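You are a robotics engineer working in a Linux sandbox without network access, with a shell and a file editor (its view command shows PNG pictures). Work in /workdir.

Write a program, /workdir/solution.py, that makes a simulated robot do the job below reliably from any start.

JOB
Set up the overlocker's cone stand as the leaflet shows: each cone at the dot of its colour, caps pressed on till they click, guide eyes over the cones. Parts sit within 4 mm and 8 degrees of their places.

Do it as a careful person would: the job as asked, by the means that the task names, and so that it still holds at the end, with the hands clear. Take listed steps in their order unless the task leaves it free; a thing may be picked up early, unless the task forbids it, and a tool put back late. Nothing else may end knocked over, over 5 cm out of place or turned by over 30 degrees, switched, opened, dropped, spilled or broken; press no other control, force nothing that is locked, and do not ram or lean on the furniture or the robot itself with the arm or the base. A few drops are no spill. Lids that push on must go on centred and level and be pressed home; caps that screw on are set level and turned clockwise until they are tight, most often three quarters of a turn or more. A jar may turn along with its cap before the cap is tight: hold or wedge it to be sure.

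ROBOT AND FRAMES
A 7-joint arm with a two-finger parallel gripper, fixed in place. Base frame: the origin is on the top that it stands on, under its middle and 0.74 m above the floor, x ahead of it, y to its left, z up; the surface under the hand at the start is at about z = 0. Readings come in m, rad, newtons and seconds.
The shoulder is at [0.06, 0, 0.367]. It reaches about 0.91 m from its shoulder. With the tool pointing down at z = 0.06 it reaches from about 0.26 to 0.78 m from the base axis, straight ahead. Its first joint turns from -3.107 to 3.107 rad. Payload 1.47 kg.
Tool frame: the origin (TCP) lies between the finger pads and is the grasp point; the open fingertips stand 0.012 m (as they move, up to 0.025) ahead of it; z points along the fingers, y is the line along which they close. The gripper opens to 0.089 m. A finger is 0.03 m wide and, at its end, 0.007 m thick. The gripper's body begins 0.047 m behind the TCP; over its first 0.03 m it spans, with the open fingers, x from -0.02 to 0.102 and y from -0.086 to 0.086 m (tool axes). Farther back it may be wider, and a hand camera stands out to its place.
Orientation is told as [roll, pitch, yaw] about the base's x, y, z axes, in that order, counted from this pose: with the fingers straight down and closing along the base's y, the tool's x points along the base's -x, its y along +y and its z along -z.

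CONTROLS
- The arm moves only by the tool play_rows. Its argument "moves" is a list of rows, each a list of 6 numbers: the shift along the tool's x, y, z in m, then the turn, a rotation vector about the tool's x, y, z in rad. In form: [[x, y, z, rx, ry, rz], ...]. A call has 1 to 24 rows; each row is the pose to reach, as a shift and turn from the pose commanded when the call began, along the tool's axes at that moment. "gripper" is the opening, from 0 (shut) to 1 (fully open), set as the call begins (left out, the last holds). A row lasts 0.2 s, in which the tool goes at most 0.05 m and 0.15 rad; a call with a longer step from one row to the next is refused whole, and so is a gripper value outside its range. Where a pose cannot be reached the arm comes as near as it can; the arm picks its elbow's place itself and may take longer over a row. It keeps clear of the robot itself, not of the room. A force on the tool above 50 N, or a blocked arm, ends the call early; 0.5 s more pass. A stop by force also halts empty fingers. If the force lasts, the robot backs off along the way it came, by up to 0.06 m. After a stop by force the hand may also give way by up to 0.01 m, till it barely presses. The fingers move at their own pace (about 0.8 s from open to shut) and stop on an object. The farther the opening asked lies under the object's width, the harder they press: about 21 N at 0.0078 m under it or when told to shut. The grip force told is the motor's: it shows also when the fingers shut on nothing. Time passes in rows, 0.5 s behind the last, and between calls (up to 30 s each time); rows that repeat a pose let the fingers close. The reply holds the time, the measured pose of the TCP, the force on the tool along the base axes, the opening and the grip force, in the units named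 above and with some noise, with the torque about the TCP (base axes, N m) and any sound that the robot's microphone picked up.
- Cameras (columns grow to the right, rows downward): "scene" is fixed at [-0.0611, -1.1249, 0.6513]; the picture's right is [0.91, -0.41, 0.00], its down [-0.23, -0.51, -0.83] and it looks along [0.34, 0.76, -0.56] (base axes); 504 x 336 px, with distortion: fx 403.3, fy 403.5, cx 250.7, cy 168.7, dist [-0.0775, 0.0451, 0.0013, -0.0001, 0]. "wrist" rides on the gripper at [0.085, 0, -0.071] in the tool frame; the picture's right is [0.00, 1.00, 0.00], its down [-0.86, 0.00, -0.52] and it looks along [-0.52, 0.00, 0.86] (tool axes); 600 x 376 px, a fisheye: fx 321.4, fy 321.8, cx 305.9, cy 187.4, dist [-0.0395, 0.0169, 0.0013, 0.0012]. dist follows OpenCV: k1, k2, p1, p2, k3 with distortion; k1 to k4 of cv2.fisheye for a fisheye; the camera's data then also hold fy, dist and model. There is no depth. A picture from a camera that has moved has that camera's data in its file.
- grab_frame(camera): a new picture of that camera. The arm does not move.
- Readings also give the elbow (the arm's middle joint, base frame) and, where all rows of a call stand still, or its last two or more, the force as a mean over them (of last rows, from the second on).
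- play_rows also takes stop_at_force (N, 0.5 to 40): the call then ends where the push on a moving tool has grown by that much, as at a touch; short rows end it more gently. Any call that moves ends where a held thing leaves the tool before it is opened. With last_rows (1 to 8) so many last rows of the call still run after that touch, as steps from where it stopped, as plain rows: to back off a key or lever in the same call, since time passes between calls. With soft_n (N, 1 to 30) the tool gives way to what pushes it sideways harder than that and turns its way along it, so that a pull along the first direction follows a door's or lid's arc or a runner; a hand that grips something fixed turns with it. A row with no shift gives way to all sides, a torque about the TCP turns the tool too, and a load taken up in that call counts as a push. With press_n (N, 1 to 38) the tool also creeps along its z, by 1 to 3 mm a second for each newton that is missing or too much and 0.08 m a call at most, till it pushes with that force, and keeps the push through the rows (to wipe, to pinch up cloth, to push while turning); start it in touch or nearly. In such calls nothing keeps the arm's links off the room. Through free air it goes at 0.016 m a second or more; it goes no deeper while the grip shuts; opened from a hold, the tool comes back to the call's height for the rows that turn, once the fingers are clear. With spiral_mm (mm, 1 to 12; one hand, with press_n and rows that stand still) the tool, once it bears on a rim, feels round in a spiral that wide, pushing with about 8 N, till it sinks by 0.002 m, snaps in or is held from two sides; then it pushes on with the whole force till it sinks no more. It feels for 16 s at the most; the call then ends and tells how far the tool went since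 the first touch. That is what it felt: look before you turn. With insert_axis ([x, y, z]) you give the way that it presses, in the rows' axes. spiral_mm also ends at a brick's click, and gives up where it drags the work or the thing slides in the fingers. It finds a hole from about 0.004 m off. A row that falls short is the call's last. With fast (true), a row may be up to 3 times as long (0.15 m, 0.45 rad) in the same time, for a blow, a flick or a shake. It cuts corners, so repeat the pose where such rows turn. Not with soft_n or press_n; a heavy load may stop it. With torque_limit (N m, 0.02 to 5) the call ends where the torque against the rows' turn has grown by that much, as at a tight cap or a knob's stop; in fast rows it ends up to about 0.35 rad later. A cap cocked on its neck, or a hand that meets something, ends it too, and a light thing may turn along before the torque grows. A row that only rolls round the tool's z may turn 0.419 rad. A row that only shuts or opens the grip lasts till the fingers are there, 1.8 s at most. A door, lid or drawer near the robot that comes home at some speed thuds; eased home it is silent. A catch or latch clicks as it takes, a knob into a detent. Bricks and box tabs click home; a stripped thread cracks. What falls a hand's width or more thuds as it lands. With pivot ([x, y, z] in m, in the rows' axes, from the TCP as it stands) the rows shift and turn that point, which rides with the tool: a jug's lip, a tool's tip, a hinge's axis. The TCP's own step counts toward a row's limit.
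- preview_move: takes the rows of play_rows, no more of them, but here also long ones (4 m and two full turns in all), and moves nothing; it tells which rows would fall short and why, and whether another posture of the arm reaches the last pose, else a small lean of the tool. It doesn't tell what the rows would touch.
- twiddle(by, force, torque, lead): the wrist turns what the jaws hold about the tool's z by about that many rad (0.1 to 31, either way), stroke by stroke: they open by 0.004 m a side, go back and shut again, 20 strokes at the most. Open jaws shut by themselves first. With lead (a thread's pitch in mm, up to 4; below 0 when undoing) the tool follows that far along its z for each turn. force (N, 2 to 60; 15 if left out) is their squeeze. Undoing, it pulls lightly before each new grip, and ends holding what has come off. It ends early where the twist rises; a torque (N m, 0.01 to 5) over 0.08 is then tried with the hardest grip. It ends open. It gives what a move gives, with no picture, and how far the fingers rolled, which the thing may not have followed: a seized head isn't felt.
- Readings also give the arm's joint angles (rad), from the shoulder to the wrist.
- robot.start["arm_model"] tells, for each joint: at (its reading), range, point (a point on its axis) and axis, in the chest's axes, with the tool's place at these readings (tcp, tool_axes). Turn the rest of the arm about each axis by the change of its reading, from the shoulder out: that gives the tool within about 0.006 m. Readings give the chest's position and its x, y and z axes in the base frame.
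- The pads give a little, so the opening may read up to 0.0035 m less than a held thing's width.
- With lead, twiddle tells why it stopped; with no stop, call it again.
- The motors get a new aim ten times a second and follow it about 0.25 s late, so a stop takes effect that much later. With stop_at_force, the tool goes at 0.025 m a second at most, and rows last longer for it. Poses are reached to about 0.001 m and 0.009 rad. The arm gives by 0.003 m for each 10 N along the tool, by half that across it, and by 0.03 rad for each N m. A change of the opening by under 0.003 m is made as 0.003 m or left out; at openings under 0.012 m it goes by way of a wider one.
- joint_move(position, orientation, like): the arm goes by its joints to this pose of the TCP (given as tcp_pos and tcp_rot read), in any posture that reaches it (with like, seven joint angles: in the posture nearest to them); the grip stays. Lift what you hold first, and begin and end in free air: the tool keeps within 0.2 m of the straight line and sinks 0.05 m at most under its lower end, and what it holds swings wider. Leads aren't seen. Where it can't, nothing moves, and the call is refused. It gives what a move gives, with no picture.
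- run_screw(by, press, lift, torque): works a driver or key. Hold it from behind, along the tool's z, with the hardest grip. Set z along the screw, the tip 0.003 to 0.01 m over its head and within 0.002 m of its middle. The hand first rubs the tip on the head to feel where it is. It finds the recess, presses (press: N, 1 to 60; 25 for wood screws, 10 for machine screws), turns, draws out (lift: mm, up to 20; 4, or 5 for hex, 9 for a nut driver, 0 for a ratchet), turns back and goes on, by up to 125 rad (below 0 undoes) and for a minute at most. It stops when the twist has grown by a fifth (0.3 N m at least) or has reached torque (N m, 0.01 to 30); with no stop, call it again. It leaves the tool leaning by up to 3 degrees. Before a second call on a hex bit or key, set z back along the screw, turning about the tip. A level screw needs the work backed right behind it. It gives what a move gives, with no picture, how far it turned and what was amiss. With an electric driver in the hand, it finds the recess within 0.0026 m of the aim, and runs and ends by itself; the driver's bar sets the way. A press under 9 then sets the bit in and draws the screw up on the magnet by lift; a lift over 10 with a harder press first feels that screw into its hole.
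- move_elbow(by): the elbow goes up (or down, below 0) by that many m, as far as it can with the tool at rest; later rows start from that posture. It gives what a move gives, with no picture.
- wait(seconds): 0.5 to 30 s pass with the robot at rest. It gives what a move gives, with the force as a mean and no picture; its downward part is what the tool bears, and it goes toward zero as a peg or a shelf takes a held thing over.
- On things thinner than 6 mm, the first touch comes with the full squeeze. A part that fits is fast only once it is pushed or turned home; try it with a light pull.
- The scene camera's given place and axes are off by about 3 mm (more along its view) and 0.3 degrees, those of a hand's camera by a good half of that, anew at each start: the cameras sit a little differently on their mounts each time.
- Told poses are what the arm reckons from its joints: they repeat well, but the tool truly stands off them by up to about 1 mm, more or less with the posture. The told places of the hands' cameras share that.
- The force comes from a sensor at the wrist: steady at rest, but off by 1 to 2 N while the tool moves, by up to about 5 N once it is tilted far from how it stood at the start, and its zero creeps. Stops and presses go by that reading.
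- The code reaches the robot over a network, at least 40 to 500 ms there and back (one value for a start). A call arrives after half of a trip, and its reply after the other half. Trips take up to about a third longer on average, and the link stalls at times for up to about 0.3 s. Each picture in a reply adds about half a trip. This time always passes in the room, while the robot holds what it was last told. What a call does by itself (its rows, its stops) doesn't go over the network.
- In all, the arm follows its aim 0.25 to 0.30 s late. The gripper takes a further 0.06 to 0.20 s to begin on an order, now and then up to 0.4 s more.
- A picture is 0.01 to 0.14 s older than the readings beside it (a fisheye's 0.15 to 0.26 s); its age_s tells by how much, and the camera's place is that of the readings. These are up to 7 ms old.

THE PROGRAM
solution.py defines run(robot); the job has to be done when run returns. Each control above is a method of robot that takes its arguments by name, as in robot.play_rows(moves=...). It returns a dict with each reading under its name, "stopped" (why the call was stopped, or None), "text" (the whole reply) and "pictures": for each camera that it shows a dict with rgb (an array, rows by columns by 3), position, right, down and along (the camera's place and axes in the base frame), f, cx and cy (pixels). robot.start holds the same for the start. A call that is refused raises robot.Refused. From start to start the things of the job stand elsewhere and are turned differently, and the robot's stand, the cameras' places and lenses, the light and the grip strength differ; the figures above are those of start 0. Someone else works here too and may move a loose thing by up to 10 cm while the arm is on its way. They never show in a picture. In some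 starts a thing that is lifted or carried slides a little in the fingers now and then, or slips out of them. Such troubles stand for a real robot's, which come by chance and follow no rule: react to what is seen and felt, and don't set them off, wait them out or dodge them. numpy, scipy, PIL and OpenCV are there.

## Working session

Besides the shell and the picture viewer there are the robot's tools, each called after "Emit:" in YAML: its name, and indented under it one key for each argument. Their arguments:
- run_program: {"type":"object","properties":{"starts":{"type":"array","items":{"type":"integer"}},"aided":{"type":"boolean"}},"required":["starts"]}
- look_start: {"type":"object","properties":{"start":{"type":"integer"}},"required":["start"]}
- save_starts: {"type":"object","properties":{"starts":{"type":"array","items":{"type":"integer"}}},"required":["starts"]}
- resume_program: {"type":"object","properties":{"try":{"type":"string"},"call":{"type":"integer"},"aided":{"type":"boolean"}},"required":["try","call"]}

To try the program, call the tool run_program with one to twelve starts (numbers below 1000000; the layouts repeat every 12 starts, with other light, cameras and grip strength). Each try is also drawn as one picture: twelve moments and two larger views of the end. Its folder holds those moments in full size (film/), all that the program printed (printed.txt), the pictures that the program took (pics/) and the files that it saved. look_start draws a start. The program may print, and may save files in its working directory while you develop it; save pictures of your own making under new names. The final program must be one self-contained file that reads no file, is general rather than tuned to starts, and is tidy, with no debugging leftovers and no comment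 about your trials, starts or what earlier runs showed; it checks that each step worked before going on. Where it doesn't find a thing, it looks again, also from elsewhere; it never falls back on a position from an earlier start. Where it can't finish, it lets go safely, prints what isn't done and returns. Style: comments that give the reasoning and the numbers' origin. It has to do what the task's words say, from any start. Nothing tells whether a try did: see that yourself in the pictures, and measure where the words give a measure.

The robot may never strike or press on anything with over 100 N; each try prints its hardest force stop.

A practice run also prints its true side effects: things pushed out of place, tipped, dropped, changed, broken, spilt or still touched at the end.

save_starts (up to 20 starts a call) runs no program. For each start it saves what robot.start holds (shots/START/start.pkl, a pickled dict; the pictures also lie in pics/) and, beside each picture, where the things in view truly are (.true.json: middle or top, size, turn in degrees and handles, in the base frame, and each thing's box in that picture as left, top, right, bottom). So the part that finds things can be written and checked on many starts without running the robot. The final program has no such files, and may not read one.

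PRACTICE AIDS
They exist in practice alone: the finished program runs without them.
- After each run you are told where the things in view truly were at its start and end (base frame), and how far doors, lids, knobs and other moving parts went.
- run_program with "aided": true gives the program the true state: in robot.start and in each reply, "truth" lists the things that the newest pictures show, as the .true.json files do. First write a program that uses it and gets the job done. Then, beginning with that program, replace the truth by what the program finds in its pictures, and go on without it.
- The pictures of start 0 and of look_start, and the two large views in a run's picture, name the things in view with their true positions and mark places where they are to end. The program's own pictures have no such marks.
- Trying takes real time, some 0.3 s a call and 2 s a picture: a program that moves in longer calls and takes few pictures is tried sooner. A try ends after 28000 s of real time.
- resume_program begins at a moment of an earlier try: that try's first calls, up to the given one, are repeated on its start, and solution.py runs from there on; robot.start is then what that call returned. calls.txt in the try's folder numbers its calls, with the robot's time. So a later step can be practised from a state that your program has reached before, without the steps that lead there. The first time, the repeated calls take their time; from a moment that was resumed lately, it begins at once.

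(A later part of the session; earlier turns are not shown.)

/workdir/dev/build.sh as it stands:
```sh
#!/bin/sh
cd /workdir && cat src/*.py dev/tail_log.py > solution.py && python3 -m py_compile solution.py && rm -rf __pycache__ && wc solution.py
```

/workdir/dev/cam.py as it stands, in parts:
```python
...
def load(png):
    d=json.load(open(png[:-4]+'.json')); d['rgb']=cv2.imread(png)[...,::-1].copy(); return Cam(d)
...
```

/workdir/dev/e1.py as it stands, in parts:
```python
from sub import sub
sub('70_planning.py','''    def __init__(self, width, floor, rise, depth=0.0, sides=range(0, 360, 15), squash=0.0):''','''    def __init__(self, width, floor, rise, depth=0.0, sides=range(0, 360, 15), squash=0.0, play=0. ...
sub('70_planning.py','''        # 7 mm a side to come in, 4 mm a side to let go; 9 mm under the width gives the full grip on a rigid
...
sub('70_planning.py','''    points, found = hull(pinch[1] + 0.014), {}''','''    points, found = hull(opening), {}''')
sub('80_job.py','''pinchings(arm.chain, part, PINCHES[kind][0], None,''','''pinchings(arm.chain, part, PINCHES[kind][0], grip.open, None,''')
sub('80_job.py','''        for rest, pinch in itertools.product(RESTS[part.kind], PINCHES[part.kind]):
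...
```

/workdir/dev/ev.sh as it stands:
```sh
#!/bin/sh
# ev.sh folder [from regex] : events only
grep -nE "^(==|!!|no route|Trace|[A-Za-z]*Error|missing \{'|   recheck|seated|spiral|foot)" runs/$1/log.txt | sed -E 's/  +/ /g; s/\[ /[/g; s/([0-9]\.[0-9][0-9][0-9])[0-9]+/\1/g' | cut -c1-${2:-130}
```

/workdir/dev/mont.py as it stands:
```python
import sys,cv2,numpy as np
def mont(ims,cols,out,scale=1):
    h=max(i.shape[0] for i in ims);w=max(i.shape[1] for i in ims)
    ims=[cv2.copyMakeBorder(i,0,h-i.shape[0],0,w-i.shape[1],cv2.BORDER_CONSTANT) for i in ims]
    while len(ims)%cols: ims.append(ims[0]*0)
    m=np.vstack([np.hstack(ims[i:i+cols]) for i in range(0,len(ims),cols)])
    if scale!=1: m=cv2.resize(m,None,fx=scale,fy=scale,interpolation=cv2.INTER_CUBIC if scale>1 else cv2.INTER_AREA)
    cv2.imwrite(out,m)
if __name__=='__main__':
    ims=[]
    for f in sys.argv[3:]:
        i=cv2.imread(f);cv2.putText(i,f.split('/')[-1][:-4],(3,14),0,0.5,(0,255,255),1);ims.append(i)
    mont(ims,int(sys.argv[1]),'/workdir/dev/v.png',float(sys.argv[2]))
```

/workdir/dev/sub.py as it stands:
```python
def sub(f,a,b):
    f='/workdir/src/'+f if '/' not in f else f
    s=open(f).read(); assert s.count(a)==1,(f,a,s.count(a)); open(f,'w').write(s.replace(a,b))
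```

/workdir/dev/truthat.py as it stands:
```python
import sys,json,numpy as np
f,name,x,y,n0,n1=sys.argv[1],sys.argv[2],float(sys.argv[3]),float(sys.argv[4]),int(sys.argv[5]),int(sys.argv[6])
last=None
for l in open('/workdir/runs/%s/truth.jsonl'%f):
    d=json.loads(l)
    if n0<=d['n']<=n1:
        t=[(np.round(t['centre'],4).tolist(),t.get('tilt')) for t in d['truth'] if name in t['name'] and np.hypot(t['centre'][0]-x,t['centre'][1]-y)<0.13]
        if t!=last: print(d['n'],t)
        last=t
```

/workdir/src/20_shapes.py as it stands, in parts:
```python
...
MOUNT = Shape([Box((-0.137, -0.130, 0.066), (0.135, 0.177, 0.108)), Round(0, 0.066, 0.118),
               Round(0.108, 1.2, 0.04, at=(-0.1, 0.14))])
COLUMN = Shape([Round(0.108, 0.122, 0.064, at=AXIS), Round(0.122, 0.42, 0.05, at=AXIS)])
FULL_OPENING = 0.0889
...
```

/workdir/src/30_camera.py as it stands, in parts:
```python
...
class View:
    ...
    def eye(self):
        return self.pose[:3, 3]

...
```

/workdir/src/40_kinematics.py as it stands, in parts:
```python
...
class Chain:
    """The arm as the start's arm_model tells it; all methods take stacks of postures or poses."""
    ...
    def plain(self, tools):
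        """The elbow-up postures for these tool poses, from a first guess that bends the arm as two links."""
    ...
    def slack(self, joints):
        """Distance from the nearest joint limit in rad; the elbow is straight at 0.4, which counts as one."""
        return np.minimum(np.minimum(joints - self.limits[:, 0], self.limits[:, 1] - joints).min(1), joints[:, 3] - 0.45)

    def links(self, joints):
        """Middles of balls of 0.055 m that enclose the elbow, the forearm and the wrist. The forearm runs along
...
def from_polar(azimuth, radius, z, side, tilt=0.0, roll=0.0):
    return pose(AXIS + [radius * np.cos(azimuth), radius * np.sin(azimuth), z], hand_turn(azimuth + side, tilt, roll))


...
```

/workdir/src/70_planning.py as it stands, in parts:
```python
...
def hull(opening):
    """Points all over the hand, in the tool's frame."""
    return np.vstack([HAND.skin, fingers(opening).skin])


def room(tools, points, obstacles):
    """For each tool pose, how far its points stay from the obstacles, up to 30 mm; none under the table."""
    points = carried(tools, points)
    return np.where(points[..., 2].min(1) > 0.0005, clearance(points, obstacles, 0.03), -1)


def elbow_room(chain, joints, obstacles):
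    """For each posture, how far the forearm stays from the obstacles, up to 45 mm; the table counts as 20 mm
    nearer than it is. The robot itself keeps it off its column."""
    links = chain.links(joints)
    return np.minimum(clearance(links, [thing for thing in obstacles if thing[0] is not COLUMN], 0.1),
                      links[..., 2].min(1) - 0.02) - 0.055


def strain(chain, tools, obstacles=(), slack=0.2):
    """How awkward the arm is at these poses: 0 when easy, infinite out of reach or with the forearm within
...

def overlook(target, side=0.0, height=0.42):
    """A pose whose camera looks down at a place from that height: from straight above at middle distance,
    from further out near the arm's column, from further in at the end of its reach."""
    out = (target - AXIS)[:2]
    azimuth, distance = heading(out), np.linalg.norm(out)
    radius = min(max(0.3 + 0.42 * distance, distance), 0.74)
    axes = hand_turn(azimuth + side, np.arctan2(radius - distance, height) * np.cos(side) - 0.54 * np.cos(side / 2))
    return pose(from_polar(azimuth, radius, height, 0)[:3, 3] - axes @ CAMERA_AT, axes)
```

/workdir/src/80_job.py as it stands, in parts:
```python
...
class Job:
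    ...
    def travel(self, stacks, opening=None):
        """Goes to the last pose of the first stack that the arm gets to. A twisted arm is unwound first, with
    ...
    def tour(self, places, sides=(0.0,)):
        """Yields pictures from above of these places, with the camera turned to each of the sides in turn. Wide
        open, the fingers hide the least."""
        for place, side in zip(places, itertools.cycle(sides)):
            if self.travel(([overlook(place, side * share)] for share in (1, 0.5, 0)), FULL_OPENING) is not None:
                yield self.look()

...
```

Emit:
run_program:
  starts: [15,14,21,17]
  aided: true

```text
start 15: the program ran to its end; ended at 677 s after 417 calls; force stops 0; side effects: none; picture: runs/019_start15/film.png
truly, at the start (base frame, m): felt pad middle [0.314, -0.14, 0.004], turned -93.0 degrees; cone holder middle [0.071, -0.204, 0.019], turned -127.0 degrees; thread cone middle [0.365, -0.569, 0.038], turned -118.0 degrees; felt pad middle [0.268, -0.579, 0.004], turned -84.0 degrees; cone holder middle [0.142, -0.591, 0.019], turned -112.0 degrees; thread cone middle [0.431, -0.672, 0.038], turned -89.0 degrees; felt pad middle [0.266, -0.034, 0.004], turned -107.0 degrees; cone holder middle [0.159, -0.057, 0.019], turned -79.0 degrees; thread cone middle [0.418, -0.237, 0.038], turned -80.0 degrees; felt pad middle [0.343, -0.648, 0.004], turned -90.0 degrees; cone holder middle [0.067, -0.519, 0.019], turned -57.0 degrees; thread cone middle [0.42, -0.143, 0.038], turned -94.0 degrees; mast middle [0.288, -0.757, 0.106], turned -84.0 degrees; thread guide bar middle [0.201, -0.409, 0.009], turned -89.0 degrees; cone cap middle [0.179, 0.082, 0.01], turned -76.0 degrees; cone cap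 middle [0.237, 0.067, 0.01], turned -129.0 degrees
truly, at the end (base frame, m): thread cone middle [0.299, -0.243, 0.06], turned -103.0 degrees; felt pad middle [0.299, -0.314, 0.018], turned -88.0 degrees; thread cone middle [0.299, -0.315, 0.06], turned -106.0 degrees; felt pad middle [0.299, -0.458, 0.018], turned -155.0 degrees; thread cone middle [0.299, -0.386, 0.06], turned -111.0 degrees; thread cone middle [0.299, -0.459, 0.06], turned -139.0 degrees; mast middle [0.341, -0.35, 0.114], turned -90.0 degrees; thread guide bar middle [0.32, -0.35, 0.209], turned -90.0 degrees; cone cap middle [0.299, -0.458, 0.109], turned -166.0 degrees; cone cap middle [0.299, -0.314, 0.109], turned -149.0 degrees; cone cap middle [0.299, -0.386, 0.109], turned 156.0 degrees; cone cap middle [0.299, -0.242, 0.109], turned -106.0 degrees; stand base middle [0.304, -0.35, 0.058], turned -90.0 degrees; leaflet middle [0.578, -0.388, 0.133], turned -93.0 degrees
The cone stand is set up.

start 14: the program ran to its end; ended at 767 s after 417 calls; force stops 0; side effects: none; picture: runs/019_start14/film.png
truly, at the start (base frame, m): felt pad middle [0.385, 0.02, 0.004], turned -45.0 degrees; cone holder middle [0.284, -0.051, 0.019], turned -25.0 degrees; thread cone middle [0.749, -0.214, 0.038], turned -37.0 degrees; felt pad middle [0.542, -0.269, 0.004], turned -82.0 degrees; cone holder middle [0.651, -0.323, 0.019], turned -51.0 degrees; thread cone middle [0.807, -0.293, 0.038], turned -22.0 degrees; felt pad middle [0.327, 0.117, 0.004], turned -70.0 degrees; cone holder middle [0.215, -0.027, 0.019], turned -63.0 degrees; thread cone middle [0.441, 0.082, 0.038], turned -51.0 degrees; felt pad middle [0.704, -0.286, 0.004], turned -57.0 degrees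; cone holder middle [0.629, -0.391, 0.019], turned -80.0 degrees; thread cone middle [0.417, 0.213, 0.038], turned -57.0 degrees; mast middle [0.692, -0.502, 0.106], turned -55.0 degrees; thread guide bar middle [0.381, -0.181, 0.009], turned -19.0 degrees; cone cap middle [0.188, 0.079, 0.01], turned -37.0 degrees; cone cap middle [0.21, 0.2, 0.01], turned -34.0 degrees
truly, at the end (base frame, m): thread cone middle [0.453, -0.031, 0.06], turned -22.0 degrees; thread cone middle [0.504, -0.082, 0.06], turned -68.0 degrees; thread cone middle [0.556, -0.133, 0.06], turned -82.0 degrees; thread cone middle [0.606, -0.183, 0.06], turned -118.0 degrees; mast middle [0.559, -0.077, 0.114], turned -45.0 degrees; thread guide bar middle [0.545, -0.091, 0.209], turned -45.0 degrees; cone cap middle [0.504, -0.081, 0.109], turned -82.0 degrees; cone cap middle [0.606, -0.183, 0.109], turned -78.0 degrees; cone cap middle [0.453, -0.03, 0.109], turned -54.0 degrees; cone cap middle [0.555, -0.132, 0.109], turned -92.0 degrees; stand base middle [0.533, -0.103, 0.058], turned -45.0 degrees; leaflet middle [0.683, 0.102, 0.133], turned -43.0 degrees
The cone stand is set up.

start 21: the program ran to its end; ended at 779 s after 475 calls; force stops 0; side effects: none; picture: runs/019_start21/film.png
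truly, at the start (base frame, m): felt pad middle [0.658, -0.138, 0.004], turned 173.0 degrees; cone holder middle [0.573, -0.004, 0.019], turned -174.0 degrees; thread cone middle [0.243, -0.386, 0.038], turned -174.0 degrees; felt pad middle [0.231, -0.186, 0.004], turned -152.0 degrees; cone holder middle [0.222, -0.088, 0.019], turned -172.0 degrees; thread cone middle [0.166, -0.276, 0.038], turned 178.0 degrees; felt pad middle [0.756, -0.162, 0.004], turned -165.0 degrees; cone holder middle [0.643, -0.066, 0.019], turned -149.0 degrees; thread cone middle [0.679, -0.274, 0.038], turned 176.0 degrees; felt pad middle [0.14, -0.185, 0.004], turned 161.0 degrees; cone holder middle [0.151, -0.072, 0.019], turned 172.0 degrees; thread cone middle [0.788, -0.259, 0.038], turned 176.0 degrees; mast middle [-0.005, -0.21, 0.106], turned -173.0 degrees; thread guide bar middle [0.393, -0.041, 0.009], turned -168.0 degrees; cone cap middle [0.733, -0.061, 0.01], turned -141.0 degrees; cone cap middle [0.825, -0.03, 0.01], turned 166.0 degrees
truly, at the end (base frame, m): thread cone middle [0.558, -0.199, 0.06], turned 172.0 degrees; thread cone middle [0.487, -0.199, 0.06], turned -136.0 degrees; felt pad middle [0.342, -0.199, 0.018], turned -108.0 degrees; thread cone middle [0.415, -0.199, 0.06], turned 177.0 degrees; thread cone middle [0.342, -0.2, 0.06], turned -139.0 degrees; mast middle [0.45, -0.241, 0.114], turned -90.0 degrees; thread guide bar middle [0.45, -0.221, 0.209], turned -180.0 degrees; cone cap middle [0.558, -0.199, 0.109], turned -157.0 degrees; cone cap middle [0.342, -0.199, 0.109], turned -163.0 degrees; cone cap middle [0.414, -0.199, 0.109], turned -109.0 degrees; cone cap middle [0.486, -0.199, 0.109], turned 169.0 degrees; leaflet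 middle [0.51, -0.451, 0.133], turned -178.0 degrees; stand base middle [0.45, -0.204, 0.058], turned 180.0 degrees
pad on pin 2: the fingers did not shut on the part
The cone stand is set up.

start 17: the program ran to its end; ended at 803 s after 467 calls; force stops 0; side effects: none; picture: runs/019_start17/film.png
truly, at the start (base frame, m): felt pad middle [0.59, 0.292, 0.004], turned -146.0 degrees; cone holder middle [0.515, 0.345, 0.019], turned -121.0 degrees; thread cone middle [0.341, -0.093, 0.038], turned -136.0 degrees; felt pad middle [0.25, 0.035, 0.004], turned -142.0 degrees; cone holder middle [0.224, 0.166, 0.019], turned -123.0 degrees; thread cone middle [0.295, -0.158, 0.038], turned -165.0 degrees; felt pad middle [0.638, 0.391, 0.004], turned -134.0 degrees; cone holder middle [0.492, 0.46, 0.019], turned -159.0 degrees; thread cone middle [0.695, 0.17, 0.038], turned -106.0 degrees; felt pad middle [0.232, -0.048, 0.004], turned -130.0 degrees; cone holder middle [0.157, -0.064, 0.019], turned -126.0 degrees; thread cone middle [0.75, 0.257, 0.038], turned -118.0 degrees; mast middle [0.224, -0.211, 0.106], turned -149.0 degrees; thread guide bar middle [0.374, 0.258, 0.009], turned -132.0 degrees; cone cap middle [0.583, 0.467, 0.01], turned -153.0 degrees; cone cap middle [0.74, 0.464, 0.01], turned -122.0 degrees
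truly, at the end (base frame, m): felt pad middle [0.535, 0.183, 0.018], turned 173.0 degrees; thread cone middle [0.536, 0.182, 0.06], turned -107.0 degrees; felt pad middle [0.484, 0.132, 0.018], turned -140.0 degrees; thread cone middle [0.484, 0.131, 0.06], turned -120.0 degrees; felt pad middle [0.382, 0.03, 0.018], turned -156.0 degrees; thread cone middle [0.435, 0.081, 0.06], turned -107.0 degrees; thread cone middle [0.382, 0.03, 0.06], turned -43.0 degrees; mast middle [0.488, 0.077, 0.114], turned -45.0 degrees; thread guide bar middle [0.474, 0.091, 0.209], turned -135.0 degrees; cone cap middle [0.434, 0.081, 0.109], turned 178.0 degrees; cone cap middle [0.383, 0.03, 0.109], turned -77.0 degrees; cone cap middle [0.484, 0.132, 0.109], turned -115.0 degrees; cone cap middle [0.535, 0.183, 0.109], turned -133.0 degrees; stand base middle [0.462, 0.103, 0.058], turned -135.0 degrees; leaflet middle [0.617, -0.134, 0.133], turned -142.0 degrees
pad on pin 3: the hand did not get down to the part
The cone stand is set up.
```

```bash
cd /workdir && for r in runs/019*; do echo "$r stuck: $(grep '^stuck' $r/log.txt | cut -d' ' -f2 | tr '\n' ' ') leant $(grep -c leant $r/log.txt) heard: $(grep -o "'heard': [^}]*" $r/log.txt | sort | uniq -c | tr '\n' ' ' | cut -c1-200) noroute $(grep -c '^no route' $r/log.txt) spirals $(grep -c '^spiral' $r/log.txt) pecks $(grep -c '^peck' $r/log.txt)"; done; for s in 21 17; do n=$(grep -n '^!!' runs/019_start$s/log.txt | cut -d: -f1); sed -n "$((n-12)),$((n))p" runs/019_start$s/log.txt | grep -A12 "== fetch" | sed -E 's/ q \[[^]]*\]//' | cut -c1-190; done
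```

```text
runs/019_start14 stuck: False False False False  leant 0 heard:       4 'heard': 'snap'  noroute 0 spirals 5 pecks 0
runs/019_start15 stuck: False False False False  leant 0 heard:       4 'heard': 'snap'  noroute 0 spirals 2 pecks 0
runs/019_start17 stuck: False False False False  leant 0 heard:       4 'heard': 'snap'  noroute 6 spirals 6 pecks 0
runs/019_start21 stuck: False False False False  leant 0 heard:       4 'heard': 'snap'  noroute 0 spirals 3 pecks 2
== fetch pad [ 0.232  -0.1853 -0.    ] [-0.826   0.2502  0.027   0.3024  0.2     0.    ] 
  63 grab_frame {'camera': 'wrist'} 
   confirm pad [ 0.2302 -0.1846] moved 2.0 1 support 0.92 like 0.84
   confirm cone [ 0.1655 -0.2753] moved 2.4 1 support 0.89 like 0.75
  64 play_rows 2  101.2 [0.2363, -0.1886, 0.0764] [-0.002, -0.199, 2.622] F [0.1, 0.2, 0.3] w 0.064 0.1  
  65 play_rows 13 {'stop_at_force': 4} 104.5 [0.2279, -0.1836, 0.0272] [-0.002, -0.199, 2.622] F [0.0, 0.2, 0.4] w 0.064 0.0  
  66 play_rows 2 {'gripper': 0.404} 106.2 [0.2279, -0.1836, 0.0272] [-0.002, -0.199, 2.622] F [-0.09, 0.22, 0.28] w 0.036 0.0  
  67 play_rows 2 {'gripper': 0.713} 107.8 [0.2279, -0.1836, 0.0272] [-0.002, -0.199, 2.622] F [-0.08, 0.21, 0.28] w 0.064 0.0  
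  68 play_rows 8  110.2 [0.245, -0.1934, 0.1297] [-0.002, -0.199, 2.622] F [0.0, 0.7, 0.4] w 0.064 0.1  
!! setback pad on pin 2 the fingers did not shut on the part
== fetch pad [ 0.2289 -0.0508 -0.    ] [-0.2911  0.1768  0.0289  0.2911  0.5     0.    ] 
  70 grab_frame {'camera': 'wrist'} 
   confirm pad [ 0.229  -0.0496] moved 1.1 1 support 0.84 like 0.40
   confirm holder [ 0.1545 -0.0652] moved 1.6 1 support 0.75 like 0.47
  71 play_rows 2  121.6 [0.2534, -0.0495, 0.0727] [-0.002, -0.499, -3.138] F [-0.1, -0.3, -0.2] w 0.0633 0.1  
  72 play_rows 13 {'stop_at_force': 4} 125.1 [0.232, -0.0495, 0.0322] [-0.002, -0.497, -3.138] F [-0.1, 0.1, 1.5] w 0.0636 0.4 stopped in row 13: the force on the tool changed by as much as 
  73 play_rows 8  127.4 [0.2795, -0.0495, 0.124] [-0.002, -0.498, -3.136] F [0.1, -0.1, -0.2] w 0.0636 0.1  
!! setback pad on pin 3 the hand did not get down to the part
```

View /workdir/runs/019_start15/film.png

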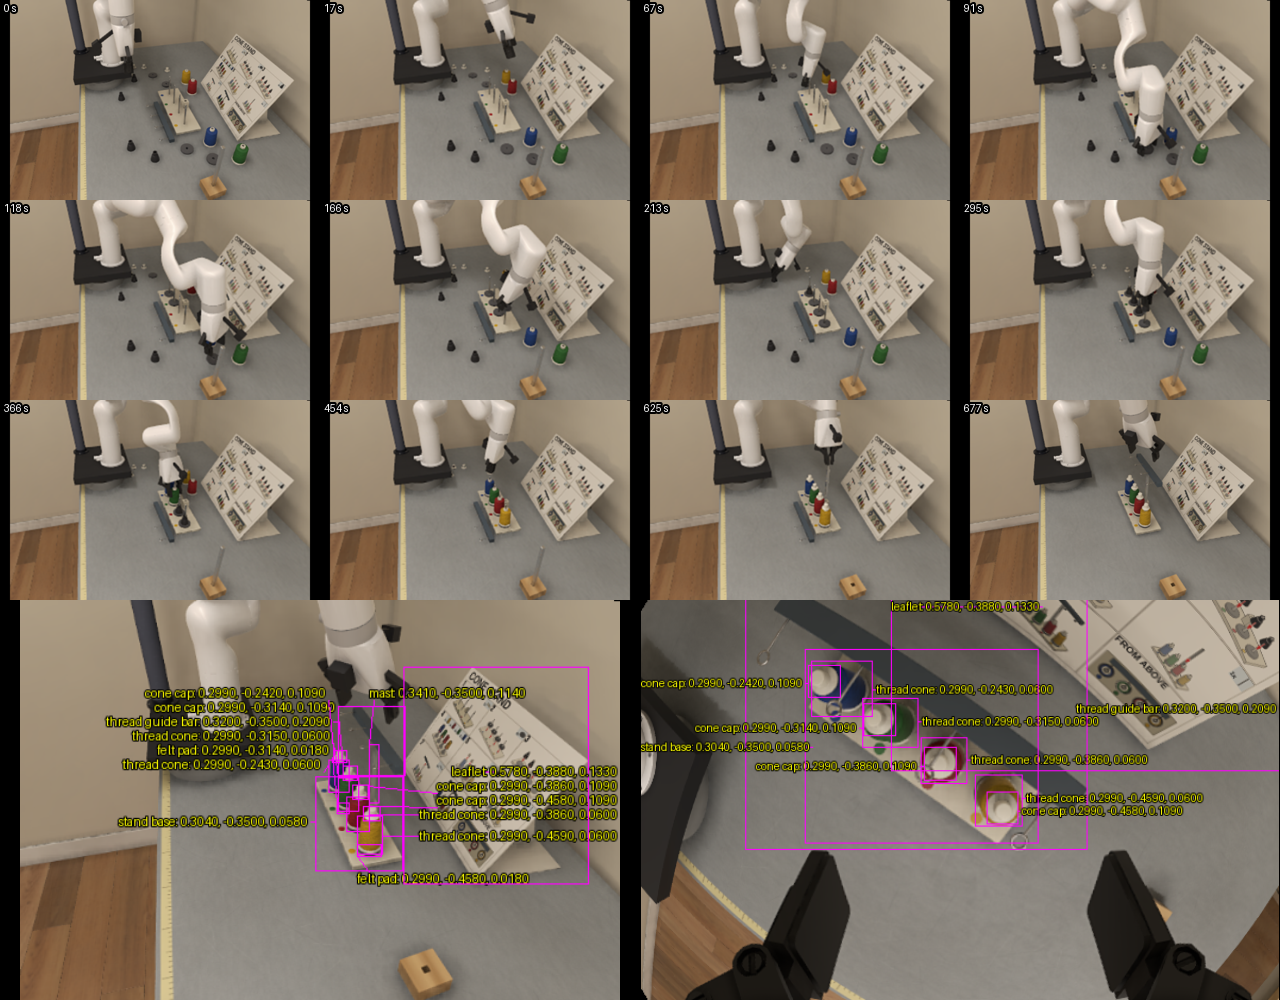

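```bash
cd /workdir/dev && python3 truthat.py 019_start21 pad 0.231 -0.186 30 100 | cut -c1-150 | head -4;  python3 truthat.py 019_start17 pad 0.232 -0.048 20 120 | cut -c1-150 | head -4; grep -n -B1 -A1 "^no route" ../runs/019_start17/log.txt | sed -E 's/ q \[[^]]*\]//; s/  +/ /g' | cut -c1-210 | head -24; ./ev.sh 019_start17 110 | grep -v "^[0-9]*:\(seated\|foot\|== press\)" | head -70
```

```text
45 [([0.231, -0.186, 0.004], 0), ([0.14, -0.185, 0.004], 0)]
76 [([0.234, -0.248, 0.004], 0), ([0.14, -0.185, 0.004], 0)]
21 [([0.25, 0.035, 0.004], 0), ([0.232, -0.048, 0.004], 0)]
58 [([0.232, -0.048, 0.004], 0)]
81 [([0.254, -0.1, 0.004], 0)]
104 []
44-sight stand support 0.93 seen 0.99 [ 0.0267 -0.3447 -0.4368 -6.566 -4.2972 0.2389]
45:no route True [-0.6976 0.3027 0.3398 0. -0.1137 0. ]
46:no route True [-0.6976 0.3027 0.3398 0. -0.1137 0. ]
47:no route True [-0.6976 0.3027 0.3398 0. -0.1137 0. ]
48-hues [ 112.9986 -138.7467 4.0689 -78.1696] leaflet 0.978328173374613
--
191-missing {'pad': 1}
192:no route True [-0.7386 0.3259 0.3358 -0.606 -0.1685 0. ]
193:no route True [-0.7867 0.3161 0.3375 -0.3079 -0.1442 0. ]
194:no route True [-0.8446 0.3125 0.3381 0. -0.1358 0. ]
195- 88 preview_move {'every row is in reach': ''}grep: runs/019_start17/log.txt: No such file or directory
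```

```bash
cd /workdir/dev && sed -n 41,43p ../runs/019_start17/log.txt | cut -c1-200; cat > t_nr.py <<'EOF'
from lib import *
ch=Chain(pickle.load(open('/workdir/shots/5/start.pkl','rb')))
fixed=[(MOUNT,np.eye(4)),(COLUMN,np.eye(4))]
for P in ([-0.6976,0.3027,0.3398,0,-0.1137],[-0.8446,0.3125,0.3381,0,-0.1358],[-0.3,0.3125,0.3381,0,-0.1358],[-1.3,0.3125,0.3381,0,-0.1358]):
    T=from_polar(*P); q,ok=ch.plain(T[None]); print(q.round(2),ok,ch.slack(q),elbow_room(ch,q,fixed),strain(ch,[T],fixed,0.1),room([T],hull(0.0889),fixed))
print(ch.links(q)[0])
EOF
python3 t_nr.py
```

```text
  28 play_rows 9 {'gripper': 1.0} 40.5 [0.4191, 0.0413, 0.3298] [0.002, 0.249, -3.028] F [-0.22, -0.44, 0.05] w 0.0888 0.1 q [ 0.2  -0.56 -0.08  2.62 -0.07  0.83  0.05]  
elbow room 0.045
  29 grab_frame {'camera': 'wrist'} 
[[-0.7  -0.7  -0.    2.63  0.    1.1  -0.  ]] [ True] [0.5277] [-0.0308] [inf] [0.03]
[[-0.85 -0.68 -0.    2.63  0.    1.05 -0.  ]] [ True] [0.5288] [-0.0217] [inf] [0.03]
[[-0.3  -0.68 -0.    2.63  0.    1.05 -0.  ]] [ True] [0.5285] [0.0053] [inf] [0.03]
[[-1.3  -0.68 -0.    2.63  0.    1.05 -0.  ]] [ True] [0.529] [0.0271] [0.3234] [0.03]
[[ 0.022   0.1376  0.6284]
 [ 0.0304  0.1075  0.6993]
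 [ 0.0452  0.0539  0.6769]
 [ 0.0601  0.0002  0.6545]
 [ 0.0628 -0.0471  0.6358]
 [ 0.0487 -0.1088  0.6134]
 [ 0.0527 -0.1606  0.5929]
 [ 0.0663 -0.2098  0.5724]
 [ 0.1145 -0.1965  0.5724]
 [ 0.1352 -0.2712  0.5658]]
```

```bash
cd /workdir/dev && cat > e2.py <<'EOF'
from sub import sub
sub('70_planning.py','''def overlook(target, side=0.0, height=0.42):''','''def overlook(target, side, further, height=0.42):''')
sub('70_planning.py','''    radius = min(max(0.3 + 0.42 * distance, distance), 0.74)''','''    radius = min(max(0.3 + 0.42 * distance, distance) + further, 0.74)''')
sub('80_job.py','''        open, the fingers hide the least."""
        for place, side in zip(places, itertools.cycle(sides)):
            if self.travel(([overlook(place, side * share)] for share in (1, 0.5, 0)), FULL_OPENING) is not None:
''','''        open, the fingers hide the least. Where the elbow has no room behind the column, it looks from further out."""
        for place, side in zip(places, itertools.cycle(sides)):
            poses = ([overlook(place, side * share, further)] for further in (0, 0.1) for share in (1, 0.5, 0))
            if self.travel(poses, FULL_OPENING) is not None:
''')
EOF
python3 e2.py; cat > t_nr.py <<'EOF'
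from lib import *
ch=Chain(pickle.load(open('/workdir/shots/5/start.pkl','rb')))
fixed=[(MOUNT,np.eye(4)),(COLUMN,np.eye(4))]
for d in (0.1,0.2,0.3):
  for f in (0,0.1): print(d,f,[ ''.join('x' if np.isinf(strain(ch,[overlook(from_polar(a,d,0,0)[:3,3],s,f)],fixed,0.1))[0] else '.' for a in np.arange(-2,2.1,0.25)) for s in (0,1.5,-1.5)])
EOF
python3 t_nr.py; cat ../src/10_geometry.py
```

```text
0.1 0 ['....xxxx........x', '.................', '...............xx']
0.1 0.1 ['.................', '.................', '...............xx']
0.2 0 ['....xxx.........x', '.................', '...............xx']
0.2 0.1 ['................x', '.................', '...............xx']
0.3 0 ['.....x..........x', '.................', '...............xx']
0.3 0.1 ['................x', '.................', '...............xx']
import contextlib
import heapq
import itertools

import cv2
import numpy as np
from scipy import ndimage
from scipy.spatial.transform import Rotation

UP = np.array([0.0, 0.0, 1.0])


# ---------------------------------------------------------------- poses (4 x 4 matrices)

def pose(position=(0, 0, 0), rotation=np.eye(3)):
    out = np.eye(4)
    out[:3, :3], out[:3, 3] = rotation, position
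    return out


def inverse(a):
    return pose(-a[:3, :3].T @ a[:3, 3], a[:3, :3].T)


def apply(a, points):
    return np.asarray(points, float) @ a[:3, :3].T + a[:3, 3]


def shifted(a, by):
    return pose(a[:3, 3] + by, a[:3, :3])


def turn(x=0.0, y=0.0, z=0.0):
    return Rotation.from_rotvec([x, y, z]).as_matrix()


def rotvec(rotation):
    return Rotation.from_matrix(rotation).as_rotvec()


def gap(a, b):
    """Distance and angle between two poses."""
    return np.linalg.norm(a[:3, 3] - b[:3, 3]), np.linalg.norm(rotvec(a[:3, :3].T @ b[:3, :3]))


def wrap(angle, period=2 * np.pi):
    return (angle + period / 2) % period - period / 2


def heading(vector):
    return np.arctan2(vector[1], vector[0])


def unit(vector):
    return vector / (np.linalg.norm(vector, axis=-1, keepdims=True) + 1e-12)


def lean_of(a):
    """Angle between the z axis of a pose and the vertical."""
    return np.arccos(np.clip(a[2, 2], -1, 1))


# ---------------------------------------------------------------- solids

def circle(centre, radius, spacing):
    """Points and tangents along a level circle."""
    count = int(np.clip(2 * np.pi * radius / spacing, 10, 72))
    angle = (np.arange(count) + 0.5) * 2 * np.pi / count
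    out = np.c_[np.cos(angle), np.sin(angle), 0 * angle]
    return np.asarray(centre) + radius * out, np.cross(UP, out)


def line(a, b, spacing):
    """Points and tangents along a straight edge, short of its ends, where edges blur together."""
    a, b = np.asarray(a, float), np.asarray(b, float)
    count = int(np.clip(np.linalg.norm(b - a) / spacing, 2, 50))
    share = (np.arange(count) + 1.0) / (count + 1)
    return a + share[:, None] * (b - a), np.tile(unit(b - a), (count, 1))


class Round:
    """A cylinder or cut cone along z. `rims` says which of its two rims show as clean edges; a `domed` top
    shows one only on its far side, against what lies behind."""

    def __init__(self, z0, z1, r0, r1=None, at=(0.0, 0.0), rims=(True, True), domed=False):
        self.z0, self.z1, self.r0, self.r1 = z0, z1, r0, r0 if r1 is None else r1
        self.at, self.rims, self.domed = np.array([at[0], at[1], 0.0]), rims, domed
        self.slope = (self.r1 - self.r0) / (z1 - z0)

    def edges(self, eye, spacing):
        ends = ((self.z0, self.r0), (self.z1, self.r1))
        found = [circle(self.at + z * UP, r, spacing) for (z, r), shows in zip(ends, self.rims) if shows]
        eye = eye - self.at
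        cosine = (self.r0 + self.slope * (eye[2] - self.z0)) / (np.hypot(eye[0], eye[1]) + 1e-9)
        if self.domed:
            points, tangents = found.pop()
            far = unit((points - self.at)[:, :2]) @ unit(eye[:2]) < cosine
            found.append((points[far], tangents[far]))
        if abs(cosine) < 1 and self.z1 - self.z0 > 2 * spacing:
            for angle in heading(eye) + np.array([-1, 1]) * np.arccos(cosine):
                out = np.array([np.cos(angle), np.sin(angle), 0])
                found.append(line(*(self.at + z * UP + r * out for z, r in ends), spacing))
        return found

    def blocks(self, start, way, grow):
        """Which of the segments start + t * way, 0 < t < 1, pass through the solid."""
        start = start - self.at
        rise = np.where(np.abs(way[:, 2]) < 1e-9, 1e-9, way[:, 2])
        ends = (np.array([[self.z0 - grow], [self.z1 + grow]]) - start[:, 2]) / rise
        first, last = np.maximum(ends.min(0), 0), np.minimum(ends.max(0), 1)
        radius, widening = self.r0 + grow + self.slope * (start[:, 2] - self.z0), self.slope * way[:, 2]
        a = (way[:, :2] ** 2).sum(1) - widening ** 2
        b = (start[:, :2] * way[:, :2]).sum(1) - radius * widening
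        c = (start[:, :2] ** 2).sum(1) - radius ** 2
        t = np.array([first, last, np.clip(-b / np.where(np.abs(a) < 1e-12, 1e-12, a), first, last)])
        return (first < last) & ((a * t * t + 2 * b * t + c).min(0) < 0)

    def distance(self, points):
        points = points - self.at
        z = points[..., 2]
        radius = self.r0 + self.slope * (np.clip(z, self.z0, self.z1) - self.z0)
        side, end = np.hypot(points[..., 0], points[..., 1]) - radius, np.maximum(self.z0 - z, z - self.z1)
        return np.hypot(np.maximum(side, 0), np.maximum(end, 0)) + np.minimum(np.maximum(side, end), 0)

    def skin(self, spacing):
        count = max(2, int((self.z1 - self.z0) / spacing) + 1)
        rings = zip(np.linspace(self.z0, self.z1, count), np.linspace(self.r0, self.r1, count))
        return np.vstack([circle(self.at + z * UP, r, spacing)[0] for z, r in rings])


class Box:
    """A box between two corners. `foot` says whether its four lower edges show cleanly from above."""

    def __init__(self, low, high, foot=True):
        self.low, self.high, self.foot = np.minimum(low, high), np.maximum(low, high), foot

    def edges(self, eye, spacing):
        found = []
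        for axis, a, b in itertools.product(range(3), (self.low, self.high), (self.low, self.high)):
            ends = np.array([self.low, self.high])
            ends[:, (axis + 1) % 3], ends[:, (axis + 2) % 3] = a[(axis + 1) % 3], b[(axis + 2) % 3]
            if self.foot or ends[1, 2] > self.low[2] or eye[2] < self.low[2]:
                found.append(line(*ends, spacing))
        return found

    def blocks(self, start, way, grow):
        way = np.where(np.abs(way) < 1e-9, 1e-9, way)
        ends = np.array([(self.low - grow - start) / way, (self.high + grow - start) / way])
        return np.maximum(ends.min(0).max(1), 0) < np.minimum(ends.max(0).min(1), 1)

    def distance(self, points):
        out = np.maximum(self.low - points, points - self.high)
        return np.linalg.norm(np.maximum(out, 0), axis=-1) + np.minimum(out.max(-1), 0)

    def skin(self, spacing):
        axes = [np.linspace(a, b, max(2, int(np.ceil((b - a) / spacing)) + 1)) for a, b in zip(self.low, self.high)]
        points = np.stack(np.meshgrid(*axes), -1).reshape(-1, 3)
        return points[self.distance(points) > -1e-9]


class Shape:
    """Solids, and flat marks on them: (centre, radius or half side, is it round)."""

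    def __init__(self, solids, marks=(), unseen=()):
        self.solids, self.marks, self.unseen = list(solids), list(marks), list(unseen)
        self.skin = np.vstack([solid.skin(0.008) for solid in self.solids + self.unseen])
        self.centre = (self.skin.min(0) + self.skin.max(0)) / 2
        self.radius = np.linalg.norm(self.skin - self.centre, axis=1).max()

    def edges(self, eye, spacing):
        """Points and tangents of the edges that the shape does not itself hide from the eye."""
        found = [edge for solid in self.solids for edge in solid.edges(eye, spacing)]
        for centre, size, is_round in self.marks:
            if is_round:
                found.append(circle(centre, size, spacing / 2))
            else:
                corners = np.asarray(centre) + size * np.array([[1, 1, 0], [-1, 1, 0], [-1, -1, 0], [1, -1, 0]])
                found += [line(corners[i - 1], corners[i], spacing / 2) for i in range(4)]
        points, tangents = (np.vstack(column) for column in zip(*found))
        # The sight line starts 1 mm off the edge and the solids are shrunk a hair, so no edge hides itself.
        start = points + 0.001 * unit(eye - points)
        shown = ~np.any([solid.blocks(start, eye - start, -0.00005) for solid in self.solids], 0)
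        return points[shown], tangents[shown]

    def blocks(self, start, way, grow):
        return np.any([solid.blocks(start, way, grow) for solid in self.solids + self.unseen], 0)

    def distance(self, points):
        return np.min([solid.distance(points) for solid in self.solids + self.unseen], 0)


def hidden(points, eye, blockers, grow):
    """Which points are hidden from the eye by any of the (shape, pose) pairs, grown by a margin."""
    out = np.zeros(len(points), bool)
    way = eye - points
    for shape, where in blockers:
        to_centre = apply(where, shape.centre) - points
        along = np.clip((to_centre * way).sum(1) / (way * way).sum(1), 0, 1)
        near = np.linalg.norm(to_centre - along[:, None] * way, axis=1) < shape.radius + grow
        if near.any():
            out[near] |= shape.blocks(apply(inverse(where), points[near]), way[near] @ where[:3, :3], grow)
    return out
```

```bash
cd /workdir && cat src/30_camera.py src/35_spotting.py
```

```text
# ---------------------------------------------------------------- pictures

class View:
    """One picture with its camera, and the (shape, pose) pairs of the hand that stand in it."""

    def __init__(self, picture, hand=()):
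        left, _, right = np.linalg.svd(np.array([picture["right"], picture["down"], picture["along"]], float).T)
        self.told = pose(picture["position"], left @ right)
        self.pose = self.told
        self.focal = np.array([picture["f"], picture.get("fy", picture["f"])], float)
        self.middle = np.array([picture["cx"], picture["cy"]], float)
        self.dist = np.array(picture.get("dist", np.zeros(5)), float)
        self.fisheye = picture.get("model") == "fisheye"
        self.rgb = np.asarray(picture["rgb"], np.float32)
        self.smooth = cv2.GaussianBlur(self.rgb, (0, 0), 0.6)
        # Brightness, red against green and blue against green, as logarithms: the difference between two
        # neighbouring places then depends neither on the light nor on the camera's colour cast.
        self.tones = np.log(self.smooth + 6) @ np.float32([[1 / 3, 1, 0], [1 / 3, -1, -1], [1 / 3, 0, 1]])
        self.size = np.array(self.rgb.shape[1::-1])
        self.hand = list(hand)
        # Grain: the median size of what a light blur takes away; edges are too few to count in it.
        self.grain = float(np.median(np.abs(self.rgb - cv2.GaussianBlur(self.rgb, (0, 0), 1.2))))

    @property
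    def eye(self):
        return self.pose[:3, 3]

    def _bend(self, angle):
        k = self.dist
        return 1 + k[0] * angle ** 2 + k[1] * angle ** 4 + k[2] * angle ** 6 + k[3] * angle ** 8

    def project(self, points):
        x, y, z = np.moveaxis((np.asarray(points, float) - self.eye) @ self.pose[:3, :3], -1, 0)
        if self.fisheye:
            radius = np.hypot(x, y) + 1e-12
            angle = np.minimum(np.arctan2(radius, z), 1.5)
            flat = np.stack([x, y], -1) * (angle * self._bend(angle) / radius)[..., None]
        else:
            x, y = np.clip([x, y] / np.maximum(z, 1e-6), -2, 2)
            k1, k2, p1, p2, k3 = self.dist
            r2 = x * x + y * y
            gain = 1 + k1 * r2 + k2 * r2 ** 2 + k3 * r2 ** 3
            flat = np.stack([x * gain + 2 * p1 * x * y + p2 * (r2 + 2 * x * x),
                             y * gain + p1 * (r2 + 2 * y * y) + 2 * p2 * x * y], -1)
        return flat * self.focal + self.middle

    def rays(self, pixels):
        flat = (np.asarray(pixels, float) - self.middle) / self.focal
        if self.fisheye:
            bent = np.linalg.norm(flat, axis=-1, keepdims=True) + 1e-12
            angle = bent
            for _ in range(8):
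                angle = bent / self._bend(angle)
            local = np.concatenate([flat / bent * np.sin(angle), np.cos(angle)], -1)
        else:
            straight = cv2.undistortPoints(flat.reshape(-1, 1, 2), np.eye(3), self.dist).reshape(flat.shape)
            local = unit(np.concatenate([straight, np.ones_like(flat[..., :1])], -1))
        return local @ self.pose[:3, :3].T

    def on_level(self, pixels, z):
        """Where the pixels' rays meet the level plane at height z."""
        rays = self.rays(pixels)
        return self.eye + rays * ((z - self.eye[2]) / np.minimum(rays[..., 2], -1e-3))[..., None]

    def within(self, pixels, border=4):
        return np.all((pixels > border) & (pixels < self.size - 1 - border), -1)

    def colours(self, pixels, image=None):
        pixels = np.asarray(pixels, np.float32)
        flat = pixels.reshape(-1, pixels.shape[-2], 2)
        out = cv2.remap(self.smooth if image is None else image, flat, None, cv2.INTER_LINEAR,
                        borderMode=cv2.BORDER_REPLICATE)
        return out.reshape(*pixels.shape[:-1], -1)

    def tone(self, points):
        return self.colours(self.project(points), self.tones)

    def shows(self, points, blockers=(), grow=0.001):
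        """Which points lie in the picture with nothing known in front of them."""
        shown = self.within(self.project(points))
        # The camera sits up to 2.5 mm off its told place on the hand, so the fingers get that margin.
        shown[shown] = ~(hidden(points[shown], self.eye, self.hand, 0.0025)
                         | hidden(points[shown], self.eye, blockers, grow))
        return shown


# ---------------------------------------------------------------- fitting a shape to the edges in pictures

class Outline:
    """The visible edge points of a shape at a pose in one view, with their normals in the picture."""

    def __init__(self, view, shape, where, blockers):
        self.pixel = np.linalg.norm(apply(where, shape.centre) - view.eye) / view.focal[0]
        points, tangents = shape.edges(apply(inverse(where), view.eye), 3 * self.pixel)
        self.all = len(points)
        shown = view.shows(apply(where, points), blockers)
        self.view, self.local = view, points[shown]
        self.points = apply(where, self.local)
        self.pixels = view.project(self.points)
        self.along = unit(view.project(self.points + 1e-4 * tangents[shown] @ where[:3, :3].T) - self.pixels)
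        self.normals = self.along[:, ::-1] * [1, -1]

    def contrast(self, offsets):
        """Colour change per pixel across each edge point, at these offsets along its normal."""
        at = self.pixels[:, None] + offsets[:, None] * self.normals[:, None]
        step, side = 0.6 * self.normals[:, None], self.along[:, None]
        change = sum(self.view.colours(at + step + k * side) - self.view.colours(at - step + k * side)
                     for k in (-1, 0, 1))
        return np.sqrt((change ** 2).mean(-1)) / 3.6

    def trust(self, contrast):
        """0 for what grain or soft shading gives, near 1 for a plain edge."""
        floor = 1.0 + 0.6 * self.view.grain
        return np.clip((contrast - floor) / (contrast + 2 * floor), 0, 1)

    def nearest_edges(self, reach):
        """For each point the offset to the likeliest edge within reach, and the trust in it."""
        offsets = np.arange(-reach - 0.5, reach + 0.51, 0.5)
        contrast = self.contrast(offsets)
        before, here, after = contrast[:, :-2], contrast[:, 1:-1], contrast[:, 2:]
        merit = self.trust(here) * ((here >= before) & (here > after)) * np.exp(-(offsets[1:-1] / reach) ** 2)
        rows, best = np.arange(len(merit)), merit.argmax(1)
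        before, here, after = before[rows, best], here[rows, best], after[rows, best]
        fine = np.clip(0.5 * (before - after) / np.minimum(before - 2 * here + after, -1e-6), -0.5, 0.5)
        return offsets[best + 1] + 0.5 * fine, self.trust(here) * (merit[rows, best] > 0)

    def best_shift(self, moves):
        """Of these small shifts of the whole shape, the one that lays most of the outline on edges."""
        pixels = self.view.project(self.points + moves[:, None])
        step = 0.8 * self.normals
        change = self.view.colours(pixels + step) - self.view.colours(pixels - step)
        return self.trust(np.sqrt((change ** 2).mean(-1)) / 1.6).sum(1)


class Fit:
    """A fitted pose. `support` is the share of the visible outline that lies on edges, `seen` the share of
    the outline that is visible, `spread` the covariance of shift and turn (base axes)."""

    def __init__(self, where, support=0.0, seen=0.0, spread=np.eye(6)):
        self.pose, self.support, self.seen, self.spread = where, support, seen, spread


def search(views, shape, guess, blockers, moves):
    """The guess, shifted by the one of `moves` that suits the pictures best."""
    outlines = [Outline(view, shape, guess, blockers) for view in views]
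    score = sum(outline.best_shift(moves) for outline in outlines if len(outline.points))
    return shifted(guess, moves[np.argmax(score)]) if np.ndim(score) else guess


def grid(reach, step, a=(1, 0, 0), b=(0, 1, 0)):
    ticks = np.arange(-round(reach / step), round(reach / step) + 1) * step
    return np.array([i * np.asarray(a, float) + j * np.asarray(b, float) for i in ticks for j in ticks])


def fit(views, shape, guess, doubt, blockers=(), reaches=(4, 3, 2, 2, 1.5), axes=np.eye(3), pivot=(0, 0, 0)):
    """Gauss-Newton fit of the pose to the edges. `doubt` holds the standard deviations of the guess, as the
    shift of the shape's point `pivot` and the turn, both along `axes`; a tiny one locks that freedom."""
    frame = np.kron(np.eye(2), axes)
    frame[3:, :3] = np.cross(np.eye(3), guess[:3, :3] @ pivot) @ axes
    stiffness = frame @ np.diag(np.asarray(doubt, float) ** -2) @ frame.T
    where, result = guess, Fit(guess)
    for reach in reaches:
        slopes, misses, trusts, plays, total = [], [], [], [], 0
        for view in views:
            outline = Outline(view, shape, where, blockers)
            total += outline.all
            if len(outline.points) < 4:
                continue
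            # Close up, the shapes' own error of 0.6 mm is more than a pixel.
            play = max(1.0, 0.0006 / outline.pixel)
            miss, trust = outline.nearest_edges(np.round(2 * reach * play) / 2)
            by_shift = np.stack([((view.project(outline.points + 1e-5 * axis) - outline.pixels)
                                  * outline.normals).sum(1) / 1e-5 for axis in np.eye(3)], 1)
            slopes.append(np.c_[by_shift, np.cross(outline.points - where[:3, 3], by_shift)])
            misses.append(miss)
            trusts.append(trust)
            plays.append(np.full(len(miss), play))
        if not slopes:
            return Fit(where)
        play, trust = np.concatenate(plays), np.concatenate(trusts)
        slope, miss = np.vstack(slopes) / play[:, None], np.concatenate(misses) / play
        off = np.r_[where[:3, 3] - guess[:3, 3], rotvec(where[:3, :3] @ guess[:3, :3].T)]
        step = np.zeros(6)
        for _ in range(5):
            # Edges are found to 0.25 px, but neighbours err alike: all points together count as 40 at most.
            weight = trust / (1 + ((miss - slope @ step) / (0.3 * reach)) ** 2) ** 2
            weight *= min(1, 40 / (weight.sum() + 1e-9)) / 0.25 ** 2
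            normal = slope.T @ (slope * weight[:, None]) + stiffness
            step = np.linalg.solve(normal, slope.T @ (weight * miss) - stiffness @ off)
        where = pose(where[:3, 3] + step[:3], turn(*step[3:]) @ where[:3, :3])
        support = np.mean((trust > 0.1) & (np.abs(miss - slope @ step) < 1.0))
        result = Fit(where, support, len(miss) / total, np.linalg.inv(normal))
    return result


# ---------------------------------------------------------------- spotting things on the table

class Look:
    """How a thing stands out from the table: pairs of points on it and beside it (its own x and y, at the
    height `level`), and the step in tone between them with its tolerance. With no step, any strong colour."""

    def __init__(self, level, inner, outer, step=None, tolerance=None, yaws=(0.0,)):
        self.level, self.inner, self.outer = level, np.array(inner, float), np.array(outer, float)
        self.step, self.tolerance, self.yaws = step, tolerance, yaws

    @classmethod
    def disc(cls, level, inner, outer, *tone):
        spokes = circle((0, 0, 0), 1, 0.5)[0]
        return cls(level, inner * spokes, outer * spokes, *tone)

    @classmethod
    def slab(cls, level, inner, outer, *tone):
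        """From the half sizes of a rectangle on the thing and one around it; tried at every 4 degrees."""
        spots = [(x, side, 0) for x in np.linspace(-1, 1, 6) for side in (-1, 1)]
        ends = [(-1, 0, 0), (1, 0, 0)] * 2
        return cls(level, np.multiply(spots + ends, (*inner, 0)),
                   np.vstack([np.multiply(spots, (inner[0], outer[1], 0)), np.multiply(ends, (*outer, 0))]),
                   *tone, np.radians(np.arange(0, 180, 4)))

    def likeness(self, step, anywhere=False):
        """From 0 to 1. With `anywhere`, a dark thing may also lie on the stand's pale plate."""
        if self.step is None:
            return np.clip((np.hypot(step[..., 1], step[..., 2]) - 0.3) / 0.2, 0, 1)
        miss = (step - np.float32(self.step)) / np.float32(self.tolerance)
        like = np.exp(-np.einsum("...i,...i", miss, miss))
        return np.maximum(like, self.likeness(step + np.float32(PALE))) if anywhere and self.step[0] < 0 else like

    def steps(self, view, where, blockers=()):
        """The steps in tone that the view shows round a thing standing at this pose."""
        inner, outer = (apply(where, points + self.level * UP) for points in (self.inner, self.outer))
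        shown = view.shows(inner, blockers) & view.shows(outer, blockers)
        return (view.tone(inner) - view.tone(outer))[shown]

    def step_in(self, views, where, blockers=()):
        """The median of those steps in all the views; not a number if none shows them."""
        steps = np.vstack([self.steps(view, where, blockers) for view in views])
        return np.median(steps, 0) if len(steps) else np.full(3, np.nan)

    def spot(self, view, middle, reach, cell, anywhere=False):
        """(score, pose) for each place within reach of the middle that looks like the thing."""
        margin = int(np.linalg.norm(self.outer, axis=1).max() / cell) + 2
        ticks = np.arange(-int(reach / cell) - margin, int(reach / cell) + margin + 1) * cell
        places = np.stack(np.meshgrid(middle[0] + ticks, middle[1] + ticks, self.level, indexing="ij"), -1)[:, :, 0]
        pixels = view.project(places)
        tones = view.colours(pixels, view.tones) * view.within(pixels, 0)[..., None]
        count = len(ticks) - 2 * margin

        def moved(by):
            i, j = margin + np.round(by[:2] / cell).astype(int)
            return tones[i:i + count, j:j + count]

        scores = np.array([np.mean([self.likeness(moved(turn(z=yaw) @ a) - moved(turn(z=yaw) @ b), anywhere)
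                                    for a, b in zip(self.inner, self.outer)], 0) for yaw in self.yaws])
        score = ndimage.gaussian_filter(scores.max(0), 1)
        peaks = np.argwhere((score > 0.3) & (score == ndimage.maximum_filter(score, 9)))
        return [(score[i, j], pose(places[i + margin, j + margin] * [1, 1, 0], turn(z=self.yaws[scores[:, i, j].argmax()])))
                for i, j in peaks]


# The steps are medians over pictures of the kit in varied light; the tolerances cover their scatter.
PALE = (0.36, 0.03, -0.07)
LOOKS = {
    "stand": Look.slab(0.013, (0.135, 0.04), (0.168, 0.07), PALE, (0.25, 0.08, 0.09)),
    "mast": Look.slab(0.01, (0.085, 0), (0.115, 0.012), (0.65, 0.02, -0.03), (0.45, 0.08, 0.09)),
    "bar": Look.slab(0.012, (0.108, 0), (0.14, 0.024), (-0.18, -0.055, 0.06), (0.3, 0.05, 0.05)),
    "block": Look.disc(0.028, 0.018, 0.055, (0, 0.18, -0.27), (0.35, 0.1, 0.13)),
    "cone": Look.disc(0.035, 0.017, 0.042),
    "pad": Look.disc(0.007, 0.016, 0.033, (-0.46, 0.03, 0.02), (0.2, 0.08, 0.08)),
    "holder": Look.disc(0.014, 0.007, 0.026, (-1.0, 0.02, 0), (0.45, 0.12, 0.12)),
    "cap": Look.disc(0.006, 0.007, 0.022, (0.36, 0.03, -0.04), (0.25, 0.08, 0.08)),
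}
DOT, HOLE = Look.disc(PLATE_TOP, 0.003, 0.011), Look.disc(SOCKET_TOP, 0.002, 0.009)


def hue_of(step):
    """The hue of a step in tone, as an angle. Dots and thread give steps of 0.5 or more, grey things none."""
    return heading(step[1:]) if np.hypot(*step[1:]) > 0.2 else np.nan


def same_hue(a, b):
    """A cone's hue is within 10 degrees of its dot's, and the four colours are at least 60 degrees apart."""
    return abs(wrap(a - b)) < 0.5
```

```bash
cd /workdir && cat > src/00_head.py <<'EOF'
"""Sets up the overlocker's cone stand in the leaflet's order: on each of the four pins a felt pad, a holder,
the cone of the dot's colour and a cap pressed on till it clicks; then the mast, and on it the guide bar.

Things are found by fitting their known shapes to the edges in pictures, mostly those of the hand's camera.
Grasps and routes are planned against the same shapes. Each part is looked at just before it is taken, lowered
by feel, and looked at again in its place. After a setback the robot takes stock anew and tries again.

Lengths are in m, angles in rad and forces in N. A pose is a 4 x 4 matrix in the base frame unless told otherwise.
"""

EOF
cat > dev/final.sh <<'EOF'
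#!/bin/sh
cd /workdir && cat src/*.py | grep -vE '^\s*note\(|^\s*robot = Spy\(robot\)' > solution.py && python3 -m py_compile solution.py && rm -rf __pycache__ && wc solution.py && ! grep -nE '\bnote\b|Spy|open\(' solution.py
EOF
chmod +x dev/final.sh; dev/final.sh; awk 'length>125' solution.py | wc -l; awk 'length>130' solution.py | cut -c1-80; dev/build.sh
```

```text
  1858  13198 101766 solution.py
1323:def wide_open(load):
1331:    kind, hold, points = load.part.kind, load.hold, hull(wide_open(load))
1768:        arm.grip(wide_open(load))
3
                guesses += [self.stand @ pose((x, y, 0)) for x in np.arange(-0.1
  1912  13563 105651 solution.py
```

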